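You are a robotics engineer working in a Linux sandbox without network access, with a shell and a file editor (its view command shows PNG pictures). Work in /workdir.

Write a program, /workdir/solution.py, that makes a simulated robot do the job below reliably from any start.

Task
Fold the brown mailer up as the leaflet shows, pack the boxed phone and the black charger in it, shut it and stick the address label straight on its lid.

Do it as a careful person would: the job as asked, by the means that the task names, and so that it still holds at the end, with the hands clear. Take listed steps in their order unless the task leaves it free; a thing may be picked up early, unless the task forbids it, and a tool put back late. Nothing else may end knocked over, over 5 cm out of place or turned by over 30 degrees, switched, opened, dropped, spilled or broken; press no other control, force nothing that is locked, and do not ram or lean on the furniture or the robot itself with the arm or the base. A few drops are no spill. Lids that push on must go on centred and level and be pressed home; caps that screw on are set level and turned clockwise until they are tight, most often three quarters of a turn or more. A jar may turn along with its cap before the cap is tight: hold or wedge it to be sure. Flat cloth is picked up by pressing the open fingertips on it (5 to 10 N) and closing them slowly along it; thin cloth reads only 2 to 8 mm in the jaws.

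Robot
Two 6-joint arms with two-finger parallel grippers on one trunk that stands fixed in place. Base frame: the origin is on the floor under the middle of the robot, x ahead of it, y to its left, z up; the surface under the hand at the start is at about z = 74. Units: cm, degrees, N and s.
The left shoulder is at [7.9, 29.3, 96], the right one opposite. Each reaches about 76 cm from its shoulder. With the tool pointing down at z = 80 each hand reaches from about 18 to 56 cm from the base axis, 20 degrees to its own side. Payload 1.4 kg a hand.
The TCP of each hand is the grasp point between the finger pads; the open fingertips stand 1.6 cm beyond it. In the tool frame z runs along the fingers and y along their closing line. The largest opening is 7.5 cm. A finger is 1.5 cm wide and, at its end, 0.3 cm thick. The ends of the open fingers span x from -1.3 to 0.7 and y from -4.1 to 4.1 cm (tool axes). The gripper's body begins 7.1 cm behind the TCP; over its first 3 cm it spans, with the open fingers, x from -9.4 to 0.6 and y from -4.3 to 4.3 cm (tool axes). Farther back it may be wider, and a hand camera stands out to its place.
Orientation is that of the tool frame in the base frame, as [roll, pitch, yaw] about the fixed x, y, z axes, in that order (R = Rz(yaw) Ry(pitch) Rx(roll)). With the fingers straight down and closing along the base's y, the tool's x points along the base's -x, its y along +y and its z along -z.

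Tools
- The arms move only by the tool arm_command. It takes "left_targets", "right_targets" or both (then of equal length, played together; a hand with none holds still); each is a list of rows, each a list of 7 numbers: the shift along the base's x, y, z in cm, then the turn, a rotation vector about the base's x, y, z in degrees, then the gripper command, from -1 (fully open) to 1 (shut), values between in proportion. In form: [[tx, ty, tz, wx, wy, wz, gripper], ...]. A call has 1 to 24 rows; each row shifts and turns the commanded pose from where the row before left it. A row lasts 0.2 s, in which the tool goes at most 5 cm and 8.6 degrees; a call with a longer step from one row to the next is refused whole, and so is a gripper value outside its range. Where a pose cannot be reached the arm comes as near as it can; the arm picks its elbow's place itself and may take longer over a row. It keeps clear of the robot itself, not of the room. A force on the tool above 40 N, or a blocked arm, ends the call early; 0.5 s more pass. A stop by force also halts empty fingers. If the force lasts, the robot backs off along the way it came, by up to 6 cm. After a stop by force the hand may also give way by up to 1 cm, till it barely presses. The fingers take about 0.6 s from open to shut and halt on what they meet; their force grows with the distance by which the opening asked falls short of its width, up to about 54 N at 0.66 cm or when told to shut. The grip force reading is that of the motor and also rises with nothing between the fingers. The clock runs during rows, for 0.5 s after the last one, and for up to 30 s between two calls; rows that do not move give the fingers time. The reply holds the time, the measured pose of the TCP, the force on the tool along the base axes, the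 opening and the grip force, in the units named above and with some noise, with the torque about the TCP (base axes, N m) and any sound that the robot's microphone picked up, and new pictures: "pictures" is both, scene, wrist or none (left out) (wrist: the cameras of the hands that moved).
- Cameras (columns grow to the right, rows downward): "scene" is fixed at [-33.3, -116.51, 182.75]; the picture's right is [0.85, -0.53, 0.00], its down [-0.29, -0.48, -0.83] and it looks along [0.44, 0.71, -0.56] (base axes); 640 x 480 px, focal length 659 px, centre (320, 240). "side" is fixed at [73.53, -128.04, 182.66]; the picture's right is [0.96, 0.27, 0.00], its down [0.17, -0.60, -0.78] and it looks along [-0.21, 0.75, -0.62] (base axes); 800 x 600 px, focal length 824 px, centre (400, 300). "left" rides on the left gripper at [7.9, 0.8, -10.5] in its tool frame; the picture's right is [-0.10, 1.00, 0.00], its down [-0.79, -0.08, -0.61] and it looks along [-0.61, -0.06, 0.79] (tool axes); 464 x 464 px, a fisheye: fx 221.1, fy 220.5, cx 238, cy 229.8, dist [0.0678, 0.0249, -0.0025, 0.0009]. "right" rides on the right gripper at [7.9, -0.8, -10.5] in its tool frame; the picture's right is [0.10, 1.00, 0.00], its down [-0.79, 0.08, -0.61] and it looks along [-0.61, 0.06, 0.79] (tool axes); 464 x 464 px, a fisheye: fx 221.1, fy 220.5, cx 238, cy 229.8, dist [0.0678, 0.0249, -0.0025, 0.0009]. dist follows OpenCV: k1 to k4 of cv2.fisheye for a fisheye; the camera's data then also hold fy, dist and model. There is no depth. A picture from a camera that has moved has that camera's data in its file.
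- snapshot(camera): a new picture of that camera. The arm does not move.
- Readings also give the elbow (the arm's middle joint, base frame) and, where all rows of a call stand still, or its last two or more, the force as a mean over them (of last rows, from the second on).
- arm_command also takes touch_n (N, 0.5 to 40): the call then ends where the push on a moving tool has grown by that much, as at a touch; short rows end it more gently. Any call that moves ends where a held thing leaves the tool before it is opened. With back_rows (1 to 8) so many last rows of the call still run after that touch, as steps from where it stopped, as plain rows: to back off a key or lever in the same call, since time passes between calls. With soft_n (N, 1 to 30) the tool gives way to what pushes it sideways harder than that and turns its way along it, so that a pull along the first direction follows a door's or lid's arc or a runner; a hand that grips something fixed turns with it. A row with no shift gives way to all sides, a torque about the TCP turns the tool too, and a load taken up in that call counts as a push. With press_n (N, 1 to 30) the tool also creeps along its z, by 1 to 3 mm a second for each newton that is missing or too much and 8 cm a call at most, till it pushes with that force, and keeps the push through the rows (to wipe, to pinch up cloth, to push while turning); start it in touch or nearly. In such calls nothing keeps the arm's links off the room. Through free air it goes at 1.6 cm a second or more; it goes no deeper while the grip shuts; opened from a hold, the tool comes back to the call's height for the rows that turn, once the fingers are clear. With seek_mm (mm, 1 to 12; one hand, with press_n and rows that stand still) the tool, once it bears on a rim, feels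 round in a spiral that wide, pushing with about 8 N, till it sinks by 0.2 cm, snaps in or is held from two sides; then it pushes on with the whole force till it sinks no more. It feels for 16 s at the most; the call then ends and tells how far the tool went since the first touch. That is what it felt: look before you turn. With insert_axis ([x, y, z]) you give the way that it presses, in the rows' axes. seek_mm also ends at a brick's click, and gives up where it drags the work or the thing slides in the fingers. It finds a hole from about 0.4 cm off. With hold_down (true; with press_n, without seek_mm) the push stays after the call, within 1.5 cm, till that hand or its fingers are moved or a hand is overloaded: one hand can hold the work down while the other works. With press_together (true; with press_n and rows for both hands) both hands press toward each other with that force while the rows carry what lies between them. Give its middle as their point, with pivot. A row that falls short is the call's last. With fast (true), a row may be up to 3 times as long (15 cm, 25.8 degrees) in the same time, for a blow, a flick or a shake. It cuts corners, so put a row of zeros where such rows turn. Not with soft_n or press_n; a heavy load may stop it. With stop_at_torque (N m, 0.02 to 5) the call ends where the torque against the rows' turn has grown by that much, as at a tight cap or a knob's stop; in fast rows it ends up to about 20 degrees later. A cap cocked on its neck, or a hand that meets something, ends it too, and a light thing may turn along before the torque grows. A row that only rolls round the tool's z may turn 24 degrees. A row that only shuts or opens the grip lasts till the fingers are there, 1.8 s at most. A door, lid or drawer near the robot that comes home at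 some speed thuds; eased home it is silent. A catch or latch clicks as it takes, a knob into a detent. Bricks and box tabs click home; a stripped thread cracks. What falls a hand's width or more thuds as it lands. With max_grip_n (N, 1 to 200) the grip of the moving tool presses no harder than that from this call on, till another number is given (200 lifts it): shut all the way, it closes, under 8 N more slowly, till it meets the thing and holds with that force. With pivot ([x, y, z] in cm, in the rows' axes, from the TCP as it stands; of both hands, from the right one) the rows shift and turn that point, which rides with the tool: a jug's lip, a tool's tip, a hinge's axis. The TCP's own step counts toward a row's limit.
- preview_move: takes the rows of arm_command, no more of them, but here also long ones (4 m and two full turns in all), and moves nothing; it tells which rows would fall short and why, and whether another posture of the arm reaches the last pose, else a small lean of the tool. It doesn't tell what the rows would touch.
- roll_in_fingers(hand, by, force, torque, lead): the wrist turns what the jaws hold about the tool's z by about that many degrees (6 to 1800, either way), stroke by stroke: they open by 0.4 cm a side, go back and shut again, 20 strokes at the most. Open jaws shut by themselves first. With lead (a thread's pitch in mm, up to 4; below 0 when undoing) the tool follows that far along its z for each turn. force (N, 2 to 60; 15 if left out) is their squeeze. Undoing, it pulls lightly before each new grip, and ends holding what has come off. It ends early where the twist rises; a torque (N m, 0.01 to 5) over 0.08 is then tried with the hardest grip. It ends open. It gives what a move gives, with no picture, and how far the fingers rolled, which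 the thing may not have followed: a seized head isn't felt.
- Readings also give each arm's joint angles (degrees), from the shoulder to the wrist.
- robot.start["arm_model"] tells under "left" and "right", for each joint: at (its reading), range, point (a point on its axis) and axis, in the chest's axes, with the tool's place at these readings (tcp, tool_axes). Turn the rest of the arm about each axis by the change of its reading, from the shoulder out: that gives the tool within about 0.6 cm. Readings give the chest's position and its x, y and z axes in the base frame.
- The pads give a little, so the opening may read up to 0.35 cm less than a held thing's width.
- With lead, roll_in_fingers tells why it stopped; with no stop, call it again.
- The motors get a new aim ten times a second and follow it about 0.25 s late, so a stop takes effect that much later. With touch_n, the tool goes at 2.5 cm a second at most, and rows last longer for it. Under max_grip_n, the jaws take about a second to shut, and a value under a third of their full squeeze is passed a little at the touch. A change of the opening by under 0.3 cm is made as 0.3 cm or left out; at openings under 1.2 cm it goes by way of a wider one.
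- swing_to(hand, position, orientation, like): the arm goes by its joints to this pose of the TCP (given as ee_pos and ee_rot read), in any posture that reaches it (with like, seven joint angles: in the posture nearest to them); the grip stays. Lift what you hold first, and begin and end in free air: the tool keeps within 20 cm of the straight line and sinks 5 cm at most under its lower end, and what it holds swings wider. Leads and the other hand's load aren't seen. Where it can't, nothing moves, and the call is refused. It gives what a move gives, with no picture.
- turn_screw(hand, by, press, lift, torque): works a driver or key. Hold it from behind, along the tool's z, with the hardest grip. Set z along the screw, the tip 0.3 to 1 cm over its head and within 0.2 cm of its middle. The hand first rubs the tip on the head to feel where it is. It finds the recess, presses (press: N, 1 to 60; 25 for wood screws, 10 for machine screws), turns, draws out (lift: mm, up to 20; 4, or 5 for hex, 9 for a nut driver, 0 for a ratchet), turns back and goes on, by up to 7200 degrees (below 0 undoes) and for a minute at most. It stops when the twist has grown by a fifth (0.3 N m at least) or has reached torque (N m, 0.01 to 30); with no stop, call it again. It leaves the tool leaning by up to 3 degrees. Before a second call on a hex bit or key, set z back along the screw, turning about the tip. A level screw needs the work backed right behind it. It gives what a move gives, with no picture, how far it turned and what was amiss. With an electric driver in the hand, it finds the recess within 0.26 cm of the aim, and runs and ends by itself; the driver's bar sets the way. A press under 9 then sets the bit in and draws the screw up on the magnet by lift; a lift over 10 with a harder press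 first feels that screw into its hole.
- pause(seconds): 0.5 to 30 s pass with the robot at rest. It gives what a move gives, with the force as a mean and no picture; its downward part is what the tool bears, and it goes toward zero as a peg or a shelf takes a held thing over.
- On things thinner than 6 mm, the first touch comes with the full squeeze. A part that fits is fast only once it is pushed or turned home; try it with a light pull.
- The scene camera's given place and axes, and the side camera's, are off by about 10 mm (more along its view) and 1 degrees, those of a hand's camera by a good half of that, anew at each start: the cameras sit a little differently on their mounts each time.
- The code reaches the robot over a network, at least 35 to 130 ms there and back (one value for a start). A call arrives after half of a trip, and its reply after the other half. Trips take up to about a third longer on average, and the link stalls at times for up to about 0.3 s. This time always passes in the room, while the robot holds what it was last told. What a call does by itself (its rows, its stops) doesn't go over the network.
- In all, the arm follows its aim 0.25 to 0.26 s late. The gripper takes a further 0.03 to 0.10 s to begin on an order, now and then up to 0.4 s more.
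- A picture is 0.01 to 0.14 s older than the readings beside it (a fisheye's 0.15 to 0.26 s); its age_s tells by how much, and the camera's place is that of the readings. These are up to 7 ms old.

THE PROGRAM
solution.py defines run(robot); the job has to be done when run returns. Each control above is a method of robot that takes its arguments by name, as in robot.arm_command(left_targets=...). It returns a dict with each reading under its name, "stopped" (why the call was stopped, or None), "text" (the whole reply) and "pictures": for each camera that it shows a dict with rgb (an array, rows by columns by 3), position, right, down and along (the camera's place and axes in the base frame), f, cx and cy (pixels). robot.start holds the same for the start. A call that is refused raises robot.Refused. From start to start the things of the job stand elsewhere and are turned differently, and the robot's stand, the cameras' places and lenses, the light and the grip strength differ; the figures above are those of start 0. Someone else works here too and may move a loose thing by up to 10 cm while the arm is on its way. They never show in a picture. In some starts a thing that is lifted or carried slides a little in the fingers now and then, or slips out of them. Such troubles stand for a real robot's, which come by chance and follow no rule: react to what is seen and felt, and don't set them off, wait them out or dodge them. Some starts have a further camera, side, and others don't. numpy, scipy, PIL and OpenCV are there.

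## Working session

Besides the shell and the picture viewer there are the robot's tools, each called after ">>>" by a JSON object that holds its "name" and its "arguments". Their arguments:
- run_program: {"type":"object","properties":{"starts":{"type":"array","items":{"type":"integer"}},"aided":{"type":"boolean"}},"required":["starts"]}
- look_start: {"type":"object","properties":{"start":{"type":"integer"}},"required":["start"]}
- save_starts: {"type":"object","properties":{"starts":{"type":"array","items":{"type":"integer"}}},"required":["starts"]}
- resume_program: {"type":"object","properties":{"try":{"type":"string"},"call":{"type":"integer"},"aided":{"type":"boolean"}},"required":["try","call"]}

Start 0 reads:
time: 0.0
left_ee_pos: [35.61, 16.72, 95.59]
left_ee_rot: [-179.6, -0.2, -180.0]
left_contact_force: [-0.1, 0.2, -0.5]
left_torque: [0.02, -0.04, 0.01]
left_gripper_width: 7.49
left_grip_force: 0.0
left_joint angles: [21.2, 20.7, 0.0, 85.5, 73.8, 89.6, 21.1]
left_elbow: [16.61, 25.91, 120.71]
right_ee_pos: [30.61, -12.96, 95.59]
right_ee_rot: [179.6, -0.1, -179.7]
right_contact_force: [0.1, -0.1, -0.2]
right_torque: [0.0, -0.02, 0.02]
right_gripper_width: 7.49
right_grip_force: 0.1
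right_joint angles: [30.2, 14.1, 0.0, 94.2, 71.6, 89.6, 30.0]
right_elbow: [13.31, -25.7, 121.61]
chest position: [-0.02, 0.02, 96.02]
chest axes: [[1.0, 0.0004, 0.0], [-0.0004, 1.0, 0.0], [0.0, 0.0, 1.0]]
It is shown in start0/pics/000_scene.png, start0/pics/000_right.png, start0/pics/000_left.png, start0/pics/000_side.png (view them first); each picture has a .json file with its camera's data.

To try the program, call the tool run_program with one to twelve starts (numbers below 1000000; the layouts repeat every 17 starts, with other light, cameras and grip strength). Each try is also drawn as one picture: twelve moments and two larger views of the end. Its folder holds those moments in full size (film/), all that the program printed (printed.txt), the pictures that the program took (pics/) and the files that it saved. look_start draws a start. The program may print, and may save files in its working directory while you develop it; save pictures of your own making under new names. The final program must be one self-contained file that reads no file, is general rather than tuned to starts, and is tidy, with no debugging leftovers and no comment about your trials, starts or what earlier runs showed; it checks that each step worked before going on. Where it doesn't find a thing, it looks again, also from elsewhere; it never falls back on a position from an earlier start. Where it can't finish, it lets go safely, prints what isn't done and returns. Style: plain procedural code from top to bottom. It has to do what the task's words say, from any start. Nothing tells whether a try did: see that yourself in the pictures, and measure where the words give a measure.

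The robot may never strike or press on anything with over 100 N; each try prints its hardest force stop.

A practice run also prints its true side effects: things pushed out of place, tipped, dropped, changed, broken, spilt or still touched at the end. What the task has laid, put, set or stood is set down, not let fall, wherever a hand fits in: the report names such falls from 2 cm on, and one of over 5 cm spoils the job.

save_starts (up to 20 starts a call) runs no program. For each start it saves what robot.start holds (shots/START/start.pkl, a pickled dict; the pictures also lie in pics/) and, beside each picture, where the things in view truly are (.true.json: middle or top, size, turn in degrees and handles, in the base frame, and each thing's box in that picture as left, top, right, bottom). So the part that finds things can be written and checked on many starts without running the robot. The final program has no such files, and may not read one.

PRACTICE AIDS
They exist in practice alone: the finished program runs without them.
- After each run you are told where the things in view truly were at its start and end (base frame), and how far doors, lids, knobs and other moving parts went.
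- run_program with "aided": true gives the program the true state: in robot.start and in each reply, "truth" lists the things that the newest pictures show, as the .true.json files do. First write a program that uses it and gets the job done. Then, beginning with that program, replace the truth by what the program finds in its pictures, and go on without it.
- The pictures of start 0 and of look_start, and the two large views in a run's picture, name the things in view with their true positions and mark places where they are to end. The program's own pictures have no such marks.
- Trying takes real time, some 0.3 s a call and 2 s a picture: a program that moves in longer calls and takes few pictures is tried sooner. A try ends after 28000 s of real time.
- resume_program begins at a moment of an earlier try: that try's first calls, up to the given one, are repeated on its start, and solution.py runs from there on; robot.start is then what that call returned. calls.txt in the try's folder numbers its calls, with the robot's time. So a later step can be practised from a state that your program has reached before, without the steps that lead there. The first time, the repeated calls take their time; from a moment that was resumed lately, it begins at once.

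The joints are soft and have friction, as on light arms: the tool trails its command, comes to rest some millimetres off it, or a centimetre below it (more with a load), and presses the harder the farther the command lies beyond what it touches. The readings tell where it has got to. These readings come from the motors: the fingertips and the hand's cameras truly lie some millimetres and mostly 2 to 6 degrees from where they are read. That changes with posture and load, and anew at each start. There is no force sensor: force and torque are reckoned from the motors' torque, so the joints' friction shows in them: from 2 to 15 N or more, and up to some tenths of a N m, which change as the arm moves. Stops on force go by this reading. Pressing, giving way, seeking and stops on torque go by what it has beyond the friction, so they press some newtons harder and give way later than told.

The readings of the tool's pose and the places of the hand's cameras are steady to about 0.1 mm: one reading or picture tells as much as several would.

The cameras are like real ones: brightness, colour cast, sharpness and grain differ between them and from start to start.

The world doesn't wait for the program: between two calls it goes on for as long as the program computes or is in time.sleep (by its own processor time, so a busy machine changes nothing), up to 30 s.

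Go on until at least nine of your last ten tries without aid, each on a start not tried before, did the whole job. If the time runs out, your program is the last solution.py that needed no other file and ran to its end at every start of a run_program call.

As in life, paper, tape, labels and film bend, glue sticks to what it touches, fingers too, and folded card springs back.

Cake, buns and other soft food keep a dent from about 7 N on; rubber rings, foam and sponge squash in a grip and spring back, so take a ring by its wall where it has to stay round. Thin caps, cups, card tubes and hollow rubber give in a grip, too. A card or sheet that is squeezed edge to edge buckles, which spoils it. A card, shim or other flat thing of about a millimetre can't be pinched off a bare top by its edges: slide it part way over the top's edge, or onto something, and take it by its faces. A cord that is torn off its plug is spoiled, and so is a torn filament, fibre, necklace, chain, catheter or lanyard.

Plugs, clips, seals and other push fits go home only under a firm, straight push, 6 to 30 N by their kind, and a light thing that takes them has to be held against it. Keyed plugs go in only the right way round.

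```bash
cd /workdir; ls -laR . | head -50; cat start0/pics/*.json; nproc; free -g; python3 -V; pip list 2>/dev/null
```

```text
.:
total 16
drwxr-xr-x  4 agent agent 4096 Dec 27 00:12 .
drwxr-xr-x 22 root  root  4096 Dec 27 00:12 ..
drwxr-xr-x  2 agent agent 4096 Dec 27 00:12 pics
drwxr-xr-x  3 agent agent 4096 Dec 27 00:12 start0

./pics:
total 8
drwxr-xr-x 2 agent agent 4096 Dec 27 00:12 .
drwxr-xr-x 4 agent agent 4096 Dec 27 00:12 ..

./start0:
total 12
drwxr-xr-x 3 agent agent 4096 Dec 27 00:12 .
drwxr-xr-x 4 agent agent 4096 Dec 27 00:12 ..
drwxr-xr-x 2 agent agent 4096 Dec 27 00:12 pics

./start0/pics:
total 1640
drwxr-xr-x 2 agent agent   4096 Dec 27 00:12 .
drwxr-xr-x 3 agent agent   4096 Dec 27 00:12 ..
-rw-r--r-- 1 agent agent    270 Jan  1  1970 000_left.json
-rw-r--r-- 1 agent agent 303550 Jan  1  1970 000_left.png
-rw-r--r-- 1 agent agent    270 Jan  1  1970 000_right.json
-rw-r--r-- 1 agent agent 265151 Jan  1  1970 000_right.png
-rw-r--r-- 1 agent agent    197 Jan  1  1970 000_scene.json
-rw-r--r-- 1 agent agent 414013 Jan  1  1970 000_scene.png
-rw-r--r-- 1 agent agent    197 Jan  1  1970 000_side.json
-rw-r--r-- 1 agent agent 661593 Jan  1  1970 000_side.png
{"position": [27.73, 17.59, 106.04], "right": [0.0968, 0.9953, -0.0051], "down": [0.789, -0.0737, 0.61], "along": [0.6067, -0.063, -0.7924], "f": 221.1, "cx": 238.0, "cy": 229.8, "fy": 220.5, "dist": [0.0678, 0.0249, -0.0025, 0.0009], "model": "fisheye", "age_s": 0.221}{"position": [22.79, -13.83, 106.13], "right": [-0.1038, 0.9946, 0.009], "down": [0.7879, 0.0767, 0.611], "along": [0.607, 0.0706, -0.7916], "f": 221.1, "cx": 238.0, "cy": 229.8, "fy": 220.5, "dist": [0.0678, 0.0249, -0.0025, 0.0009], "model": "fisheye", "age_s": 0.208}{"position": [-33.3, -116.51, 182.75], "right": [0.8509, -0.5253,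 0.0], "down": [-0.2933, -0.4751, -0.8296], "along": [0.4358, 0.706, -0.5583], "f": 659.4, "cx": 320.0, "cy": 240.0, "age_s": 0.065}{"position": [73.53, -128.04, 182.66], "right": [0.9625, 0.2713, 0.0], "down": [0.1686, -0.5981, -0.7835], "along": [-0.2126, 0.7541, -0.6214], "f": 824.2, "cx": 400.0, "cy": 300.0, "age_s": 0.098}2
               total        used        free      shared  buff/cache   available
Mem:               3           0           3           0           0           3
Swap:              0           0           0
Python 3.13.15
```

View /workdir/start0/pics/000_scene.png

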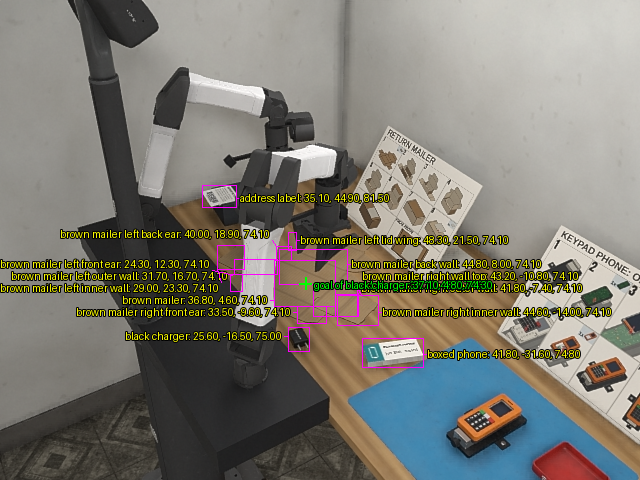

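View /workdir/start0/pics/000_side.png

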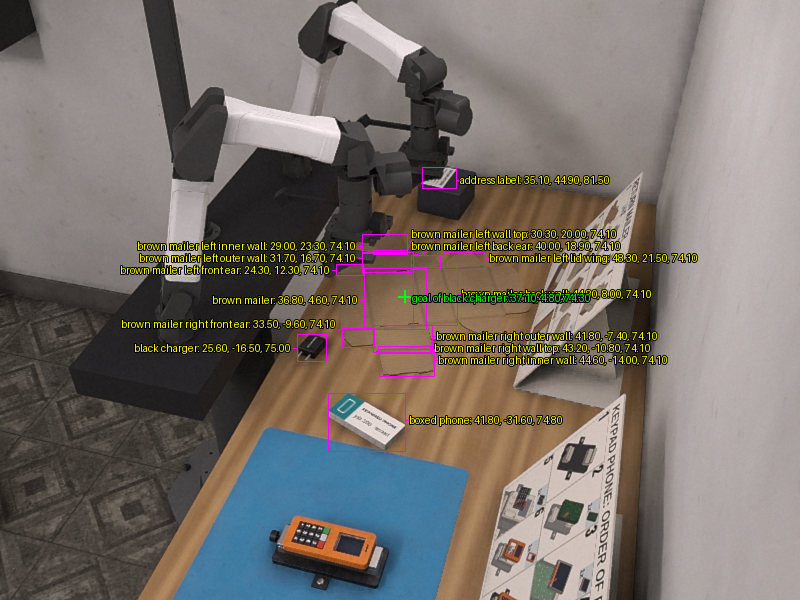

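View /workdir/start0/pics/000_left.png

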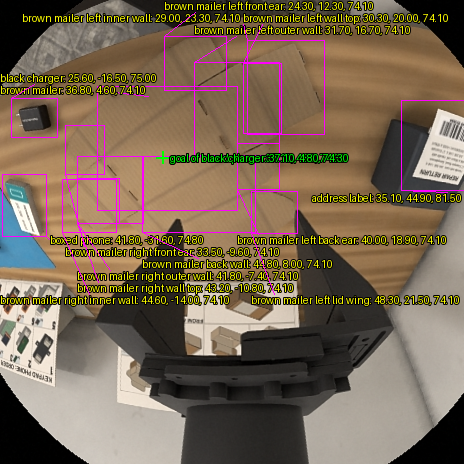

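View /workdir/start0/pics/000_right.png

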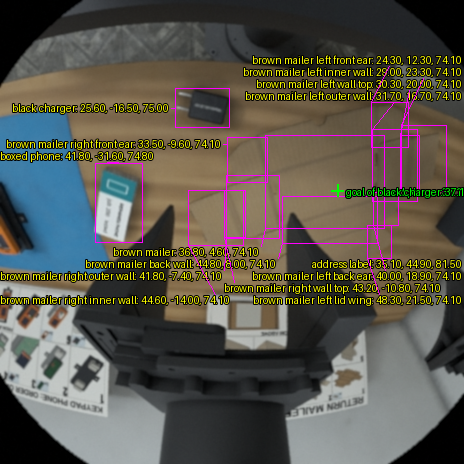

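>>> {"name": "save_starts", "arguments": {"starts": [0,1,2,3,4,5,6,7,8,9,10,11,12,13,14,15,16]}}

```text
shots/0: start.pkl, pics/000_scene.true.json, pics/000_right.true.json, pics/000_left.true.json, pics/000_side.true.json
shots/1: start.pkl, pics/000_scene.true.json, pics/000_right.true.json, pics/000_left.true.json, pics/000_side.true.json
shots/2: start.pkl, pics/000_scene.true.json, pics/000_right.true.json, pics/000_left.true.json, pics/000_side.true.json
shots/3: start.pkl, pics/000_scene.true.json, pics/000_right.true.json, pics/000_left.true.json, pics/000_side.true.json
shots/4: start.pkl, pics/000_scene.true.json, pics/000_right.true.json, pics/000_left.true.json, pics/000_side.true.json
shots/5: start.pkl, pics/000_scene.true.json, pics/000_right.true.json, pics/000_left.true.json, pics/000_side.true.json
shots/6: start.pkl, pics/000_scene.true.json, pics/000_right.true.json, pics/000_left.true.json, pics/000_side.true.json
shots/7: start.pkl, pics/000_scene.true.json, pics/000_right.true.json, pics/000_left.true.json, pics/000_side.true.json
shots/8: start.pkl, pics/000_scene.true.json, pics/000_right.true.json, pics/000_left.true.json, pics/000_side.true.json
shots/9: start.pkl, pics/000_scene.true.json, pics/000_right.true.json, pics/000_left.true.json, pics/000_side.true.json
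shots/10: start.pkl, pics/000_scene.true.json, pics/000_right.true.json, pics/000_left.true.json, pics/000_side.true.json
shots/11: start.pkl, pics/000_scene.true.json, pics/000_right.true.json, pics/000_left.true.json, pics/000_side.true.json
shots/12: start.pkl, pics/000_scene.true.json, pics/000_right.true.json, pics/000_left.true.json, pics/000_side.true.json
shots/13: start.pkl, pics/000_scene.true.json, pics/000_right.true.json, pics/000_left.true.json, pics/000_side.true.json
shots/14: start.pkl, pics/000_scene.true.json, pics/000_right.true.json, pics/000_left.true.json, pics/000_side.true.json
shots/15: start.pkl, pics/000_scene.true.json, pics/000_right.true.json, pics/000_left.true.json, pics/000_side.true.json
shots/16: start.pkl, pics/000_scene.true.json, pics/000_right.true.json, pics/000_left.true.json, pics/000_side.true.json
```

```bash
cd /workdir; ls shots/0 shots/0/pics; cat shots/0/pics/000_side.true.json; python3 -c "
import pickle
d=pickle.load(open('shots/0/start.pkl','rb'))
for k,v in d.items():
    if k=='pictures':
        for c,p in v.items(): print(c,{a:(b if a!='rgb' else b.shape) for a,b in p.items()})
    else: print(k,v)
"; python3 -c "
import numpy,scipy,cv2,PIL;print(numpy.__version__,scipy.__version__,cv2.__version__,PIL.__version__)
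import importlib
for m in ['matplotlib','mujoco','torch','sklearn','skimage','numba']:
    try: importlib.import_module(m); print(m,'ok')
    except Exception as e: print(m,'no')
"
```

```text
shots/0:
pics
start.pkl

shots/0/pics:
000_left.json
000_left.png
000_left.true.json
000_right.json
000_right.png
000_right.true.json
000_scene.json
000_scene.png
000_scene.true.json
000_side.json
000_side.png
000_side.true.json
{"time_s": 0.0, "things": [{"name": "brown mailer", "centre": [36.8, 4.6, 74.1], "size": [19.6, 10.8, 0.3], "yaw": -67.0, "tilt": 0, "foot_top_z": [74.0, 74.3], "box": [364, 268, 426, 329]}, {"name": "boxed phone", "centre": [41.8, -31.6, 74.8], "size": [13.2, 5.8, 1.7], "yaw": -22.0, "tilt": 0, "foot_top_z": [74.0, 75.7], "box": [328, 393, 405, 451]}, {"name": "brown mailer inside", "top": [37.1, 4.8, 74.3], "size": [15.2, 8.1], "yaw": -67.0}, {"name": "black charger", "centre": [25.6, -16.5, 75.0], "size": [6.6, 3.8, 2.1], "yaw": -101.0, "tilt": 0, "foot_top_z": [74.0, 76.1], "box": [297, 334, 326, 361]}, {"name": "address label", "centre": [35.1, 44.9, 81.5], "size": [9.6, 9.2, 0.0], "yaw": -98.0, "tilt": 0, "foot_top_z": [81.4, 81.6], "box": [422, 167, 456, 188]}, {"name": "brown mailer left outer wall", "centre": [31.7, 16.7, 74.1], "moves": "turns", "axis": [0.92, 0.39, 0.0], "pivot": [33.0, 13.7, 74.1], "now": -0.0, "shut_open": [90.0, 0.0], "box": [362, 252, 413, 272]}, {"name": "brown mailer right front ear", "centre": [33.5, -9.6, 74.1], "handles": [[34.6, -11.1, 74.1]], "moves": "turns", "axis": [-0.92, -0.39, 0.0], "pivot": [32.4, -7.5, 74.1], "now": -0.0, "shut_open": [90.0, 0.0], "box": [342, 328, 374, 347]}, {"name": "brown mailer left back ear", "centre": [40.0, 18.9, 74.1], "handles": [[39.0, 20.4, 74.1]], "moves": "turns", "axis": [0.92,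 0.39, 0.0], "pivot": [41.2, 16.8, 74.1], "now": 0.0, "shut_open": [90.0, 0.0], "box": [411, 255, 440, 269]}, {"name": "brown mailer left wall top", "centre": [30.3, 20.0, 74.1], "moves": "turns", "axis": [0.92, 0.39, 0.0], "pivot": [30.5, 19.7, 74.1], "now": 0.0, "shut_open": [90.0, 0.0], "box": [373, 250, 407, 254]}, {"name": "brown mailer left inner wall", "centre": [29.0, 23.3, 74.1], "handles": [[28.0, 25.5, 74.1]], "moves": "turns", "axis": [0.92, 0.39, 0.0], "pivot": [30.2, 20.3, 74.1], "now": 0.0, "shut_open": [90.0, 0.0], "box": [362, 234, 407, 253]}, {"name": "brown mailer left front ear", "centre": [24.3, 12.3, 74.1], "handles": [[24.0, 14.1, 74.1]], "moves": "turns", "axis": [0.92, 0.39, 0.0], "pivot": [25.1, 10.0, 74.1], "now": -0.0, "shut_open": [90.0, 0.0], "box": [336, 264, 363, 275]}, {"name": "brown mailer back wall", "centre": [44.8, 8.0, 74.1], "moves": "turns", "axis": [0.39, -0.92, 0.0], "pivot": [41.8, 6.7, 74.1], "now": -0.0, "shut_open": [90.0, 0.0], "box": [413, 267, 457, 325]}, {"name": "brown mailer right outer wall", "centre": [41.8, -7.4, 74.1], "moves": "turns", "axis": [-0.92, -0.39, 0.0], "pivot": [40.6, -4.4, 74.1], "now": -0.0, "shut_open": [90.0, 0.0], "box": [373, 325, 432, 352]}, {"name": "brown mailer right wall top", "centre": [43.2, -10.8, 74.1], "moves": "turns", "axis": [-0.92, -0.39, 0.0], "pivot": [43.1, -10.4, 74.1], "now": 0.0, "shut_open": [90.0, 0.0], "box": [378, 346, 430, 353]}, {"name": "brown mailer left lid wing", "centre": [48.3, 21.5, 74.1], "handles": [[48.3, 24.1, 74.1]], "moves": "turns", "axis": [0.92, 0.39, 0.0], "pivot": [49.1, 19.2, 74.1], "now": 0.0, "shut_open": [90.0, 0.0], "box": [443, 252, 485, 269]}, {"name": "brown mailer right inner wall", "centre": [44.6, -14.0, 74.1], "handles": [[45.5, -16.2, 74.1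]], "moves": "turns", "axis": [-0.92, -0.39, 0.0], "pivot": [43.3, -11.0, 74.1], "now": 0.0, "shut_open": [90.0, 0.0], "box": [379, 349, 434, 376]}]}stopped None
text time: 0.0
left_ee_pos: [35.61, 16.72, 95.59]
left_ee_rot: [-179.6, -0.2, -180.0]
left_contact_force: [-0.1, 0.2, -0.5]
left_torque: [0.02, -0.04, 0.01]
left_gripper_width: 7.49
left_grip_force: 0.0
left_joint angles: [21.2, 20.7, 0.0, 85.5, 73.8, 89.6, 21.1]
left_elbow: [16.61, 25.91, 120.71]
right_ee_pos: [30.61, -12.96, 95.59]
right_ee_rot: [179.6, -0.1, -179.7]
right_contact_force: [0.1, -0.1, -0.2]
right_torque: [0.0, -0.02, 0.02]
right_gripper_width: 7.49
right_grip_force: 0.1
right_joint angles: [30.2, 14.1, 0.0, 94.2, 71.6, 89.6, 30.0]
right_elbow: [13.31, -25.7, 121.61]
chest position: [-0.02, 0.02, 96.02]
chest axes: [[1.0, 0.0004, 0.0], [-0.0004, 1.0, 0.0], [0.0, 0.0, 1.0]]
time 0.0
left_ee_pos [35.61, 16.72, 95.59]
left_ee_rot [-179.6, -0.2, -180.0]
left_contact_force [-0.1, 0.2, -0.5]
left_torque [0.02, -0.04, 0.01]
left_gripper_width 7.49
left_grip_force 0.0
left_joint angles [21.2, 20.7, 0.0, 85.5, 73.8, 89.6, 21.1]
left_elbow [16.61, 25.91, 120.71]
right_ee_pos [30.61, -12.96, 95.59]
right_ee_rot [179.6, -0.1, -179.7]
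right_contact_force [0.1, -0.1, -0.2]
right_torque [0.0, -0.02, 0.02]
right_gripper_width 7.49
right_grip_force 0.1
right_joint angles [30.2, 14.1, 0.0, 94.2, 71.6, 89.6, 30.0]
right_elbow [13.31, -25.7, 121.61]
chest position [-0.02, 0.02, 96.02]
chest axes [[1.0, 0.0004, 0.0], [-0.0004, 1.0, 0.0], [0.0, 0.0, 1.0]]
scene {'position': array([ -33.3 , -116.51,  182.75]), 'right': array([ 0.8509, -0.5253,  0.    ]), 'down': array([-0.2933, -0.4751, -0.8296]), 'along': array([ 0.4358,  0.706 , -0.5583]), 'f': 659.4, 'cx': 320.0, 'cy': 240.0, 'age_s': 0.065, 'rgb': (480, 640, 3)}
right {'position': array([ 22.79, -13.83, 106.13]), 'right': array([-0.1038,  0.9946,  0.009 ]), 'down': array([0.7879, 0.0767, 0.611 ]), 'along': array([ 0.607 ,  0.0706, -0.7916]), 'f': 221.1, 'cx': 238.0, 'cy': 229.8, 'fy': 220.5, 'dist': array([ 0.0678,  0.0249, -0.0025,  0.0009]), 'model': 'fisheye', 'age_s': 0.208, 'rgb': (464, 464, 3)}
left {'position': array([ 27.73,  17.59, 106.04]), 'right': array([ 0.0968,  0.9953, -0.0051]), 'down': array([ 0.789 , -0.0737,  0.61  ]), 'along': array([ 0.6067, -0.063 , -0.7924]), 'f': 221.1, 'cx': 238.0, 'cy': 229.8, 'fy': 220.5, 'dist': array([ 0.0678,  0.0249, -0.0025,  0.0009]), 'model': 'fisheye', 'age_s': 0.221, 'rgb': (464, 464, 3)}
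side {'position': array([  73.53, -128.04,  182.66]), 'right': array([0.9625, 0.2713, 0.    ]), 'down': array([ 0.1686, -0.5981, -0.7835]), 'along': array([-0.2126,  0.7541, -0.6214]), 'f': 824.2, 'cx': 400.0, 'cy': 300.0, 'age_s': 0.098, 'rgb': (600, 800, 3)}
arm_model {'left': {'at': [21.18, 20.72, 0.0, 85.51, 73.82, 89.59, 21.13], 'range': [[-148.0, 173.0], [-88.0, 118.0], [0.0, 0.0], [2.0, 175.0], [-88.0, 88.0], [2.0, 178.0], [-118.0, 118.0]], 'point': [[6.0, 30.0, -4.09], [7.86, 29.28, 0.0], [7.86, 29.28, 0.0], [16.57, 25.9, 24.69], [40.07, 16.8, 23.61], [43.75, 15.37, 16.21], [40.05, 16.78, 12.68]], 'axis': [[0.0, 0.0, -1.0], [0.3613, 0.9325, 0.0], [0.0, 0.0, 0.0], [0.3613, 0.9325, 0.0], [0.3613, 0.9325, 0.0], [0.9325, -0.3613, -0.0008], [0.0033, 0.0063, 1.0]], 'slides': [False, False, False, False, False, False, False], 'tcp': [35.61, 16.7, -0.41], 'tool_axes': [[-1.0, 0.001, 0.0033], [0.0009, 1.0, -0.0063], [-0.0033, -0.0063, -1.0]]}, 'right': {'at': [30.23, 14.14, 0.0, 94.15, 71.62, 89.6, 29.95], 'range': [[-148.0, 173.0], [-88.0, 118.0], [0.0, 0.0], [2.0, 175.0], [-88.0, 88.0], [2.0, 178.0], [-118.0, 118.0]], 'point': [[6.0, -30.0, -4.09], [7.73, -28.99, 0.0], [7.73, -28.99, 0.0], [13.3, -25.75, 25.6], [35.02, -13.09, 23.61], [38.45, -11.09, 16.21], [35.03, -13.06, 12.68]], 'axis': [[0.0, 0.0, 1.0], [-0.5034, 0.864, 0.0], [0.0, 0.0, 0.0], [-0.5034, 0.864, 0.0], [-0.5034, 0.864, 0.0], [-0.864, -0.5034, -0.0016], [-0.0022, 0.0068, -1.0]], 'slides': [False, False, False, False, False, False, False], 'tcp': [30.6, -12.99, -0.41], 'tool_axes': [[-1.0, -0.0047, 0.0021], [-0.0047, 1.0, 0.0068], [-0.0022, 0.0068, -1.0]]}}
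2.3.5 1.16.1 4.12.0 12.3.0
matplotlib no
mujoco ok
torch no
sklearn no
skimage no
numba no
```

View /workdir/shots/0/pics/000_side.png

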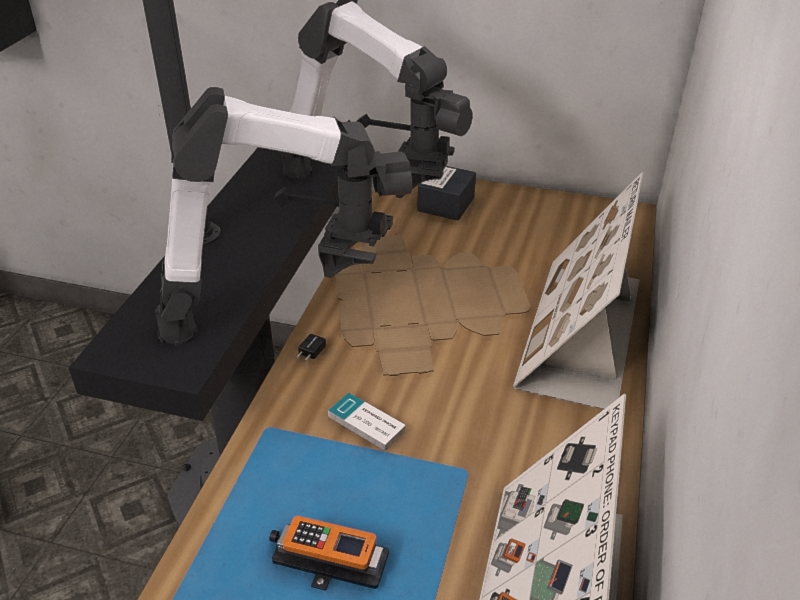

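```bash
cd /workdir; mkdir -p tmp; cat > tmp/mont.py <<'E'
import sys,cv2,numpy as np
def mont(files,out,cols=3,scale=1.0,labels=None):
    ims=[cv2.imread(f) if isinstance(f,str) else f for f in files]
    ims=[cv2.resize(i,None,fx=scale,fy=scale,interpolation=cv2.INTER_AREA if scale<1 else cv2.INTER_CUBIC) for i in ims]
    h=max(i.shape[0] for i in ims); w=max(i.shape[1] for i in ims)
    rows=(len(ims)+cols-1)//cols
    M=np.zeros((rows*h,cols*w,3),np.uint8)
    for k,i in enumerate(ims):
        r,c=divmod(k,cols); M[r*h:r*h+i.shape[0],c*w:c*w+i.shape[1]]=i
        if labels: cv2.putText(M,str(labels[k]),(c*w+4,r*h+16),0,0.55,(0,255,255),1,cv2.LINE_AA)
    cv2.imwrite(out,M)
if __name__=='__main__':
    mont(sys.argv[4:],sys.argv[1],int(sys.argv[2]),float(sys.argv[3]),[f.split('/')[-1][:-4] for f in sys.argv[4:]])
E
python3 - <<'E'
import json,glob,pickle,sys
sys.path.insert(0,'tmp')
from mont import mont
for s in range(17):
    T={}
    for f in glob.glob(f'shots/{s}/pics/*.true.json'):
        for t in json.load(open(f))['things']: T[t['name']]=t
    d=pickle.load(open(f'shots/{s}/start.pkl','rb'))
    print(s,list(d['pictures']),d['left_ee_pos'],d['right_ee_pos'],d['chest position'],d['pictures']['scene']['position'])
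    for n,t in T.items():
        if 'moves' not in t: print('   ',n,t.get('centre',t.get('top')),t['size'],t['yaw'],t.get('foot_top_z'))
mont([f'shots/{s}/pics/000_scene.png' for s in range(1,13)],'tmp/a.png',4,0.75,list(range(1,13)))
E
```

```text
0 ['scene', 'right', 'left', 'side'] [35.61, 16.72, 95.59] [30.61, -12.96, 95.59] [-0.02, 0.02, 96.02] [ -33.3  -116.51  182.75]
    brown mailer [36.8, 4.6, 74.1] [19.6, 10.8, 0.3] -67.0 [74.0, 74.3]
    boxed phone [41.8, -31.6, 74.8] [13.2, 5.8, 1.7] -22.0 [74.0, 75.7]
    brown mailer inside [37.1, 4.8, 74.3] [15.2, 8.1] -67.0 None
    black charger [25.6, -16.5, 75.0] [6.6, 3.8, 2.1] -101.0 [74.0, 76.1]
    address label [35.1, 44.9, 81.5] [9.6, 9.2, 0.0] -98.0 [81.4, 81.6]
1 ['scene', 'right', 'left', 'side'] [26.72, 5.53, 95.85] [24.68, -48.2, 98.14] [-0.0, -0.0, 95.99] [  8.85 -50.72 163.35]
    brown mailer [42.8, -1.6, 74.1] [19.6, 10.8, 0.3] -113.0 [74.0, 74.3]
    boxed phone [70.6, -26.2, 74.8] [13.2, 5.8, 1.7] -13.0 [74.0, 75.7]
    brown mailer inside [43.2, -1.8, 74.3] [15.2, 8.1] -113.0 None
    black charger [51.1, -29.2, 75.0] [6.6, 3.8, 2.1] -120.0 [74.0, 76.1]
    address label [57.8, 30.5, 81.5] [9.6, 9.2, 0.0] -52.0 [81.4, 81.6]
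2 ['scene', 'right', 'left', 'side'] [32.4, 7.63, 95.67] [36.78, -21.41, 95.55] [0.0, 0.01, 96.0] [-28.95 -70.27 175.15]
    brown mailer [29.8, 4.7, 74.1] [19.6, 10.8, 0.3] -93.0 [74.0, 74.3]
    boxed phone [43.1, -32.0, 74.8] [13.2, 5.8, 1.7] 93.0 [74.0, 75.7]
    brown mailer inside [30.2, 4.7, 74.3] [15.2, 8.1] -93.0 None
    black charger [24.7, -30.6, 75.0] [6.6, 3.8, 2.1] 38.0 [74.0, 76.1]
    address label [39.6, 27.2, 81.5] [9.6, 9.2, 0.0] -55.0 [81.4, 81.6]
3 ['scene', 'right', 'left', 'side'] [31.2, 11.56, 95.65] [32.65, -21.79, 95.6] [-0.02, -0.01, 96.01] [  -0.36 -108.15  155.77]
    brown mailer [29.4, 2.7, 74.1] [19.6, 10.8, 0.3] -102.0 [74.0, 74.3]
    boxed phone [33.7, -42.2, 75.0] [13.2, 5.8, 1.7] -68.0 [74.2, 75.9]
    brown mailer inside [29.8, 2.6, 74.3] [15.2, 8.1] -102.0 None
    black charger [33.6, -27.9, 75.0] [6.6, 3.8, 2.1] 81.0 [74.0, 76.1]
    address label [50.4, 32.7, 81.5] [9.6, 9.2, 0.0] -66.0 [81.4, 81.6]
4 ['scene', 'right', 'left', 'side'] [36.54, 23.03, 95.66] [31.29, -11.47, 95.66] [-0.01, 0.01, 96.0] [ 15.85 -87.59 166.12]
    brown mailer [25.9, 9.7, 74.1] [19.6, 10.8, 0.3] -110.0 [74.0, 74.3]
    boxed phone [54.1, -16.9, 74.8] [13.2, 5.8, 1.7] 173.0 [74.0, 75.7]
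    brown mailer inside [26.3, 9.6, 74.3] [15.2, 8.1] -110.0 None
    black charger [34.3, -19.4, 75.0] [6.6, 3.8, 2.1] 178.0 [74.0, 76.1]
    address label [46.2, 37.6, 81.5] [9.6, 9.2, 0.0] -73.0 [81.4, 81.6]
5 ['scene', 'right', 'left', 'side'] [25.24, 10.02, 101.0] [25.4, -47.5, 97.7] [-0.01, 0.01, 96.0] [ 51.89 -96.95 172.68]
    brown mailer [27.6, 0.3, 74.1] [19.6, 10.8, 0.3] -62.0 [74.0, 74.3]
    boxed phone [51.7, -22.3, 74.8] [13.2, 5.8, 1.7] -48.0 [74.0, 75.7]
    brown mailer inside [28.0, 0.5, 74.3] [15.2, 8.1] -62.0 None
    black charger [30.5, -30.1, 75.0] [6.6, 3.8, 2.1] -158.0 [74.0, 76.1]
    address label [37.4, 39.1, 81.5] [9.6, 9.2, 0.0] -80.0 [81.4, 81.6]
    key mat [36.9, -64.5, 78.7] [4.2, 5.4, 0.7] -90.0 [78.3, 79.0]
    inner frame [39.7, -64.5, 78.1] [4.9, 12.1, 0.9] -90.0 [77.6, 78.5]
    front cover [39.8, -64.5, 78.2] [5.6, 13.2, 1.2] -90.0 [77.6, 78.8]
    phone body [39.8, -64.5, 77.4] [5.4, 13.2, 1.5] -90.0 [76.6, 78.1]
6 ['scene', 'right', 'left', 'side'] [26.94, 5.18, 95.62] [32.42, -22.48, 95.58] [-0.0, 0.01, 95.99] [  8.81 -75.31 143.86]
    brown mailer [24.9, -1.6, 74.1] [19.6, 10.8, 0.3] -82.0 [74.0, 74.3]
    boxed phone [51.1, -33.2, 74.8] [13.2, 5.8, 1.7] -70.0 [74.0, 75.7]
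    brown mailer inside [25.3, -1.6, 74.3] [15.2, 8.1] -82.0 None
    black charger [33.5, -37.3, 75.0] [6.6, 3.8, 2.1] -143.0 [74.0, 76.1]
    address label [44.1, 31.4, 81.5] [9.6, 9.2, 0.0] -76.0 [81.4, 81.6]
7 ['scene', 'right', 'left', 'side'] [29.36, 16.06, 99.21] [26.96, -4.84, 95.66] [0.01, -0.01, 96.0] [ 51.96 -63.22 134.8 ]
    brown mailer [28.9, 8.1, 74.1] [19.6, 10.8, 0.3] -71.0 [74.0, 74.3]
    boxed phone [52.8, -14.0, 74.8] [13.2, 5.8, 1.7] 10.0 [74.0, 75.7]
    brown mailer inside [29.3, 8.3, 74.3] [15.2, 8.1] -71.0 None
    black charger [28.2, -22.0, 75.0] [6.6, 3.8, 2.1] 24.0 [74.0, 76.1]
    address label [35.3, 43.9, 81.5] [9.6, 9.2, 0.0] -55.0 [81.4, 81.6]
8 ['scene', 'right', 'left', 'side'] [27.94, 43.74, 98.81] [28.69, -17.05, 98.6] [-0.0, -0.0, 96.01] [ 72.45 -50.04 163.59]
    brown mailer [47.0, -0.7, 74.1] [19.6, 10.8, 0.3] -114.0 [74.0, 74.3]
    boxed phone [48.9, -31.3, 74.8] [13.2, 5.8, 1.7] 134.0 [74.0, 75.7]
    brown mailer inside [47.4, -0.9, 74.3] [15.2, 8.1] -114.0 None
    black charger [36.2, -33.8, 75.0] [6.6, 3.8, 2.1] -5.0 [74.0, 76.1]
    address label [57.0, 34.0, 81.5] [9.6, 9.2, 0.0] -124.0 [81.4, 81.6]
    label feeder [60.1, 32.0, 77.7] [12.0, 11.8, 7.5] -124.0 [74.0, 81.5]
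9 ['scene', 'right', 'left', 'side'] [30.23, 14.14, 101.88] [30.39, -13.56, 95.59] [-0.0, -0.01, 96.0] [  51.05 -124.19  197.56]
    brown mailer [25.6, 4.2, 74.1] [19.6, 10.8, 0.3] -85.0 [74.0, 74.3]
    boxed phone [53.4, -25.4, 74.8] [13.2, 5.8, 1.7] 119.0 [74.0, 75.7]
    brown mailer inside [26.0, 4.2, 74.3] [15.2, 8.1] -85.0 None
    black charger [33.8, -31.7, 75.0] [6.6, 3.8, 2.1] 63.0 [74.0, 76.1]
    address label [48.0, 37.7, 81.5] [9.6, 9.2, 0.0] -119.0 [81.4, 81.6]
10 ['scene', 'right', 'left', 'side'] [27.28, -0.99, 95.69] [29.12, -26.53, 101.32] [-0.01, 0.01, 95.99] [ 68.43 -49.3  165.33]
    brown mailer [28.7, -14.6, 74.1] [19.6, 10.8, 0.3] -85.0 [74.0, 74.3]
    boxed phone [58.6, -31.7, 74.8] [13.2, 5.8, 1.7] -114.0 [74.0, 75.7]
    brown mailer inside [29.1, -14.6, 74.3] [15.2, 8.1] -85.0 None
    black charger [46.9, -36.6, 75.0] [6.6, 3.8, 2.1] 20.0 [74.0, 76.1]
    address label [31.9, 34.0, 81.5] [9.6, 9.2, 0.0] -59.0 [81.4, 81.6]
11 ['scene', 'right', 'left', 'side'] [29.85, 14.76, 101.72] [28.04, -44.04, 95.43] [-0.0, -0.01, 96.0] [ 22.22 -65.82 150.79]
    brown mailer [45.9, 8.8, 74.1] [19.6, 10.8, 0.3] -107.0 [74.0, 74.3]
    boxed phone [67.7, -13.9, 74.8] [13.2, 5.8, 1.7] -147.0 [74.0, 75.7]
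    brown mailer inside [46.3, 8.7, 74.3] [15.2, 8.1] -107.0 None
    black charger [52.8, -20.3, 75.0] [6.6, 3.8, 2.1] -20.0 [74.0, 76.1]
    address label [57.2, 43.9, 81.5] [9.6, 9.2, 0.0] -72.0 [81.4, 81.6]
    key mat [51.9, -54.5, 78.7] [4.2, 5.4, 0.7] -90.0 [78.3, 79.0]
    inner frame [54.7, -54.5, 78.1] [4.9, 12.1, 0.9] -90.0 [77.6, 78.5]
    front cover [54.8, -54.5, 78.2] [5.6, 13.2, 1.2] -90.0 [77.6, 78.8]
    phone body [54.8, -54.5, 77.4] [5.4, 13.2, 1.5] -90.0 [76.6, 78.1]
    new display [57.8, -54.5, 77.9] [3.8, 4.8, 0.5] -90.0 [77.6, 78.1]
12 ['scene', 'right', 'left', 'side'] [28.77, 17.09, 100.33] [26.67, -5.86, 95.61] [-0.0, -0.02, 96.0] [ 59.41 -59.96 141.74]
    brown mailer [25.9, 6.7, 74.1] [19.6, 10.8, 0.3] -105.0 [74.0, 74.3]
    boxed phone [37.2, -20.5, 74.8] [13.2, 5.8, 1.7] 160.0 [74.0, 75.7]
    brown mailer inside [26.3, 6.6, 74.3] [15.2, 8.1] -105.0 None
    black charger [22.2, -23.7, 75.0] [6.6, 3.8, 2.1] 88.0 [74.0, 76.1]
    address label [40.1, 47.1, 81.5] [9.6, 9.2, 0.0] -98.0 [81.4, 81.6]
13 ['scene', 'right', 'left', 'side'] [27.37, 0.85, 95.67] [31.45, -23.88, 99.41] [-0.0, 0.01, 96.01] [ 10.71 -72.05 145.08]
    brown mailer [29.6, -7.1, 74.1] [19.6, 10.8, 0.3] -85.0 [74.0, 74.3]
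    boxed phone [49.1, -35.3, 74.8] [13.2, 5.8, 1.7] -171.0 [74.0, 75.7]
    brown mailer inside [30.0, -7.1, 74.3] [15.2, 8.1] -85.0 None
    black charger [31.2, -38.1, 75.0] [6.6, 3.8, 2.1] 99.0 [74.0, 76.1]
    address label [50.2, 29.7, 81.5] [9.6, 9.2, 0.0] -76.0 [81.4, 81.6]
14 ['scene', 'right', 'left', 'side'] [30.55, 24.91, 100.29] [27.01, -3.41, 95.66] [0.0, -0.01, 96.0] [ 58.64 -83.74 161.37]
    brown mailer [43.2, 16.4, 74.1] [19.6, 10.8, 0.3] -66.0 [74.0, 74.3]
    boxed phone [59.5, -8.5, 74.8] [13.2, 5.8, 1.7] -133.0 [74.0, 75.7]
    brown mailer inside [43.6, 16.6, 74.3] [15.2, 8.1] -66.0 None
    black charger [43.8, -17.0, 75.0] [6.6, 3.8, 2.1] -5.0 [74.0, 76.1]
    address label [36.5, 49.3, 81.5] [9.6, 9.2, 0.0] -97.0 [81.4, 81.6]
15 ['scene', 'right', 'left', 'side'] [31.57, 11.22, 95.62] [35.23, -17.33, 95.6] [-0.01, 0.0, 96.0] [  14.73 -100.    159.97]
    brown mailer [33.0, 4.4, 74.1] [19.6, 10.8, 0.3] -82.0 [74.0, 74.3]
    boxed phone [38.9, -33.0, 74.8] [13.2, 5.8, 1.7] 105.0 [74.0, 75.7]
    brown mailer inside [33.4, 4.5, 74.3] [15.2, 8.1] -82.0 None
    black charger [48.0, -11.4, 75.0] [6.6, 3.8, 2.1] 57.0 [74.0, 76.1]
    address label [44.2, 27.0, 81.5] [9.6, 9.2, 0.0] -80.0 [81.4, 81.6]
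16 ['scene', 'right', 'left', 'side'] [27.57, 44.65, 95.81] [34.44, -19.17, 95.59] [-0.0, -0.01, 96.01] [  75.93 -131.47  185.28]
    brown mailer [44.3, 3.3, 74.1] [19.6, 10.8, 0.3] -122.0 [74.0, 74.3]
    boxed phone [48.5, -34.2, 74.8] [13.2, 5.8, 1.7] 123.0 [74.0, 75.7]
    brown mailer inside [44.7, 3.1, 74.3] [15.2, 8.1] -122.0 None
    black charger [35.8, -31.0, 75.0] [6.6, 3.8, 2.1] 94.0 [74.0, 76.1]
    address label [36.1, 35.8, 81.5] [9.6, 9.2, 0.0] -96.0 [81.4, 81.6]
    label feeder [39.8, 35.5, 77.7] [12.0, 11.8, 7.5] -96.0 [74.0, 81.5]
```

View /workdir/tmp/a.png

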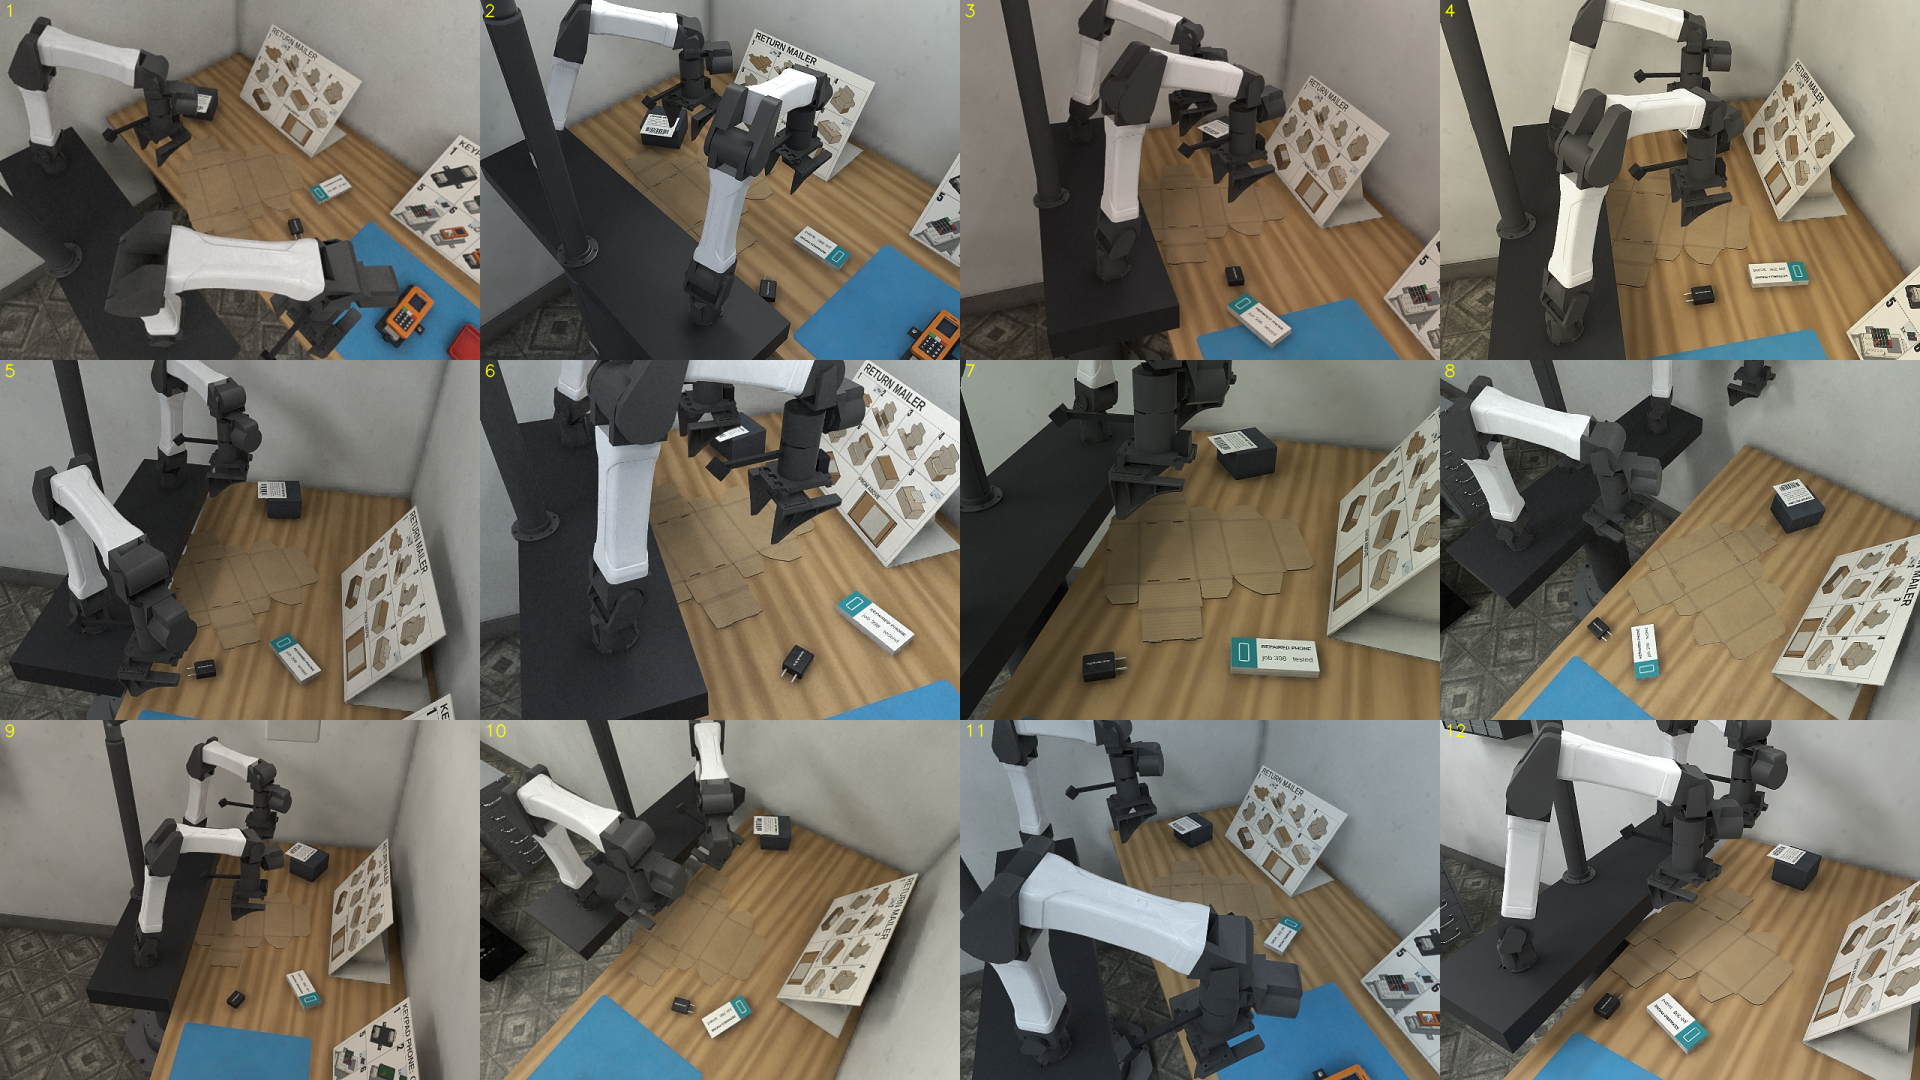

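```bash
cd /workdir; python3 - <<'E'
import json,glob,pickle,sys
sys.path.insert(0,'tmp')
from mont import mont
mont([f'shots/{s}/pics/000_side.png' for s in range(1,13)],'tmp/a.png',4,0.6,list(range(1,13)))
mont([f'shots/{s}/pics/000_{c}.png' for s in (1,2,5,8) for c in ('left','right')],'tmp/b.png',4,1,[f'{s}{c}' for s in (1,2,5,8) for c in ('left','right')])
E
```

```text
(no output)
```

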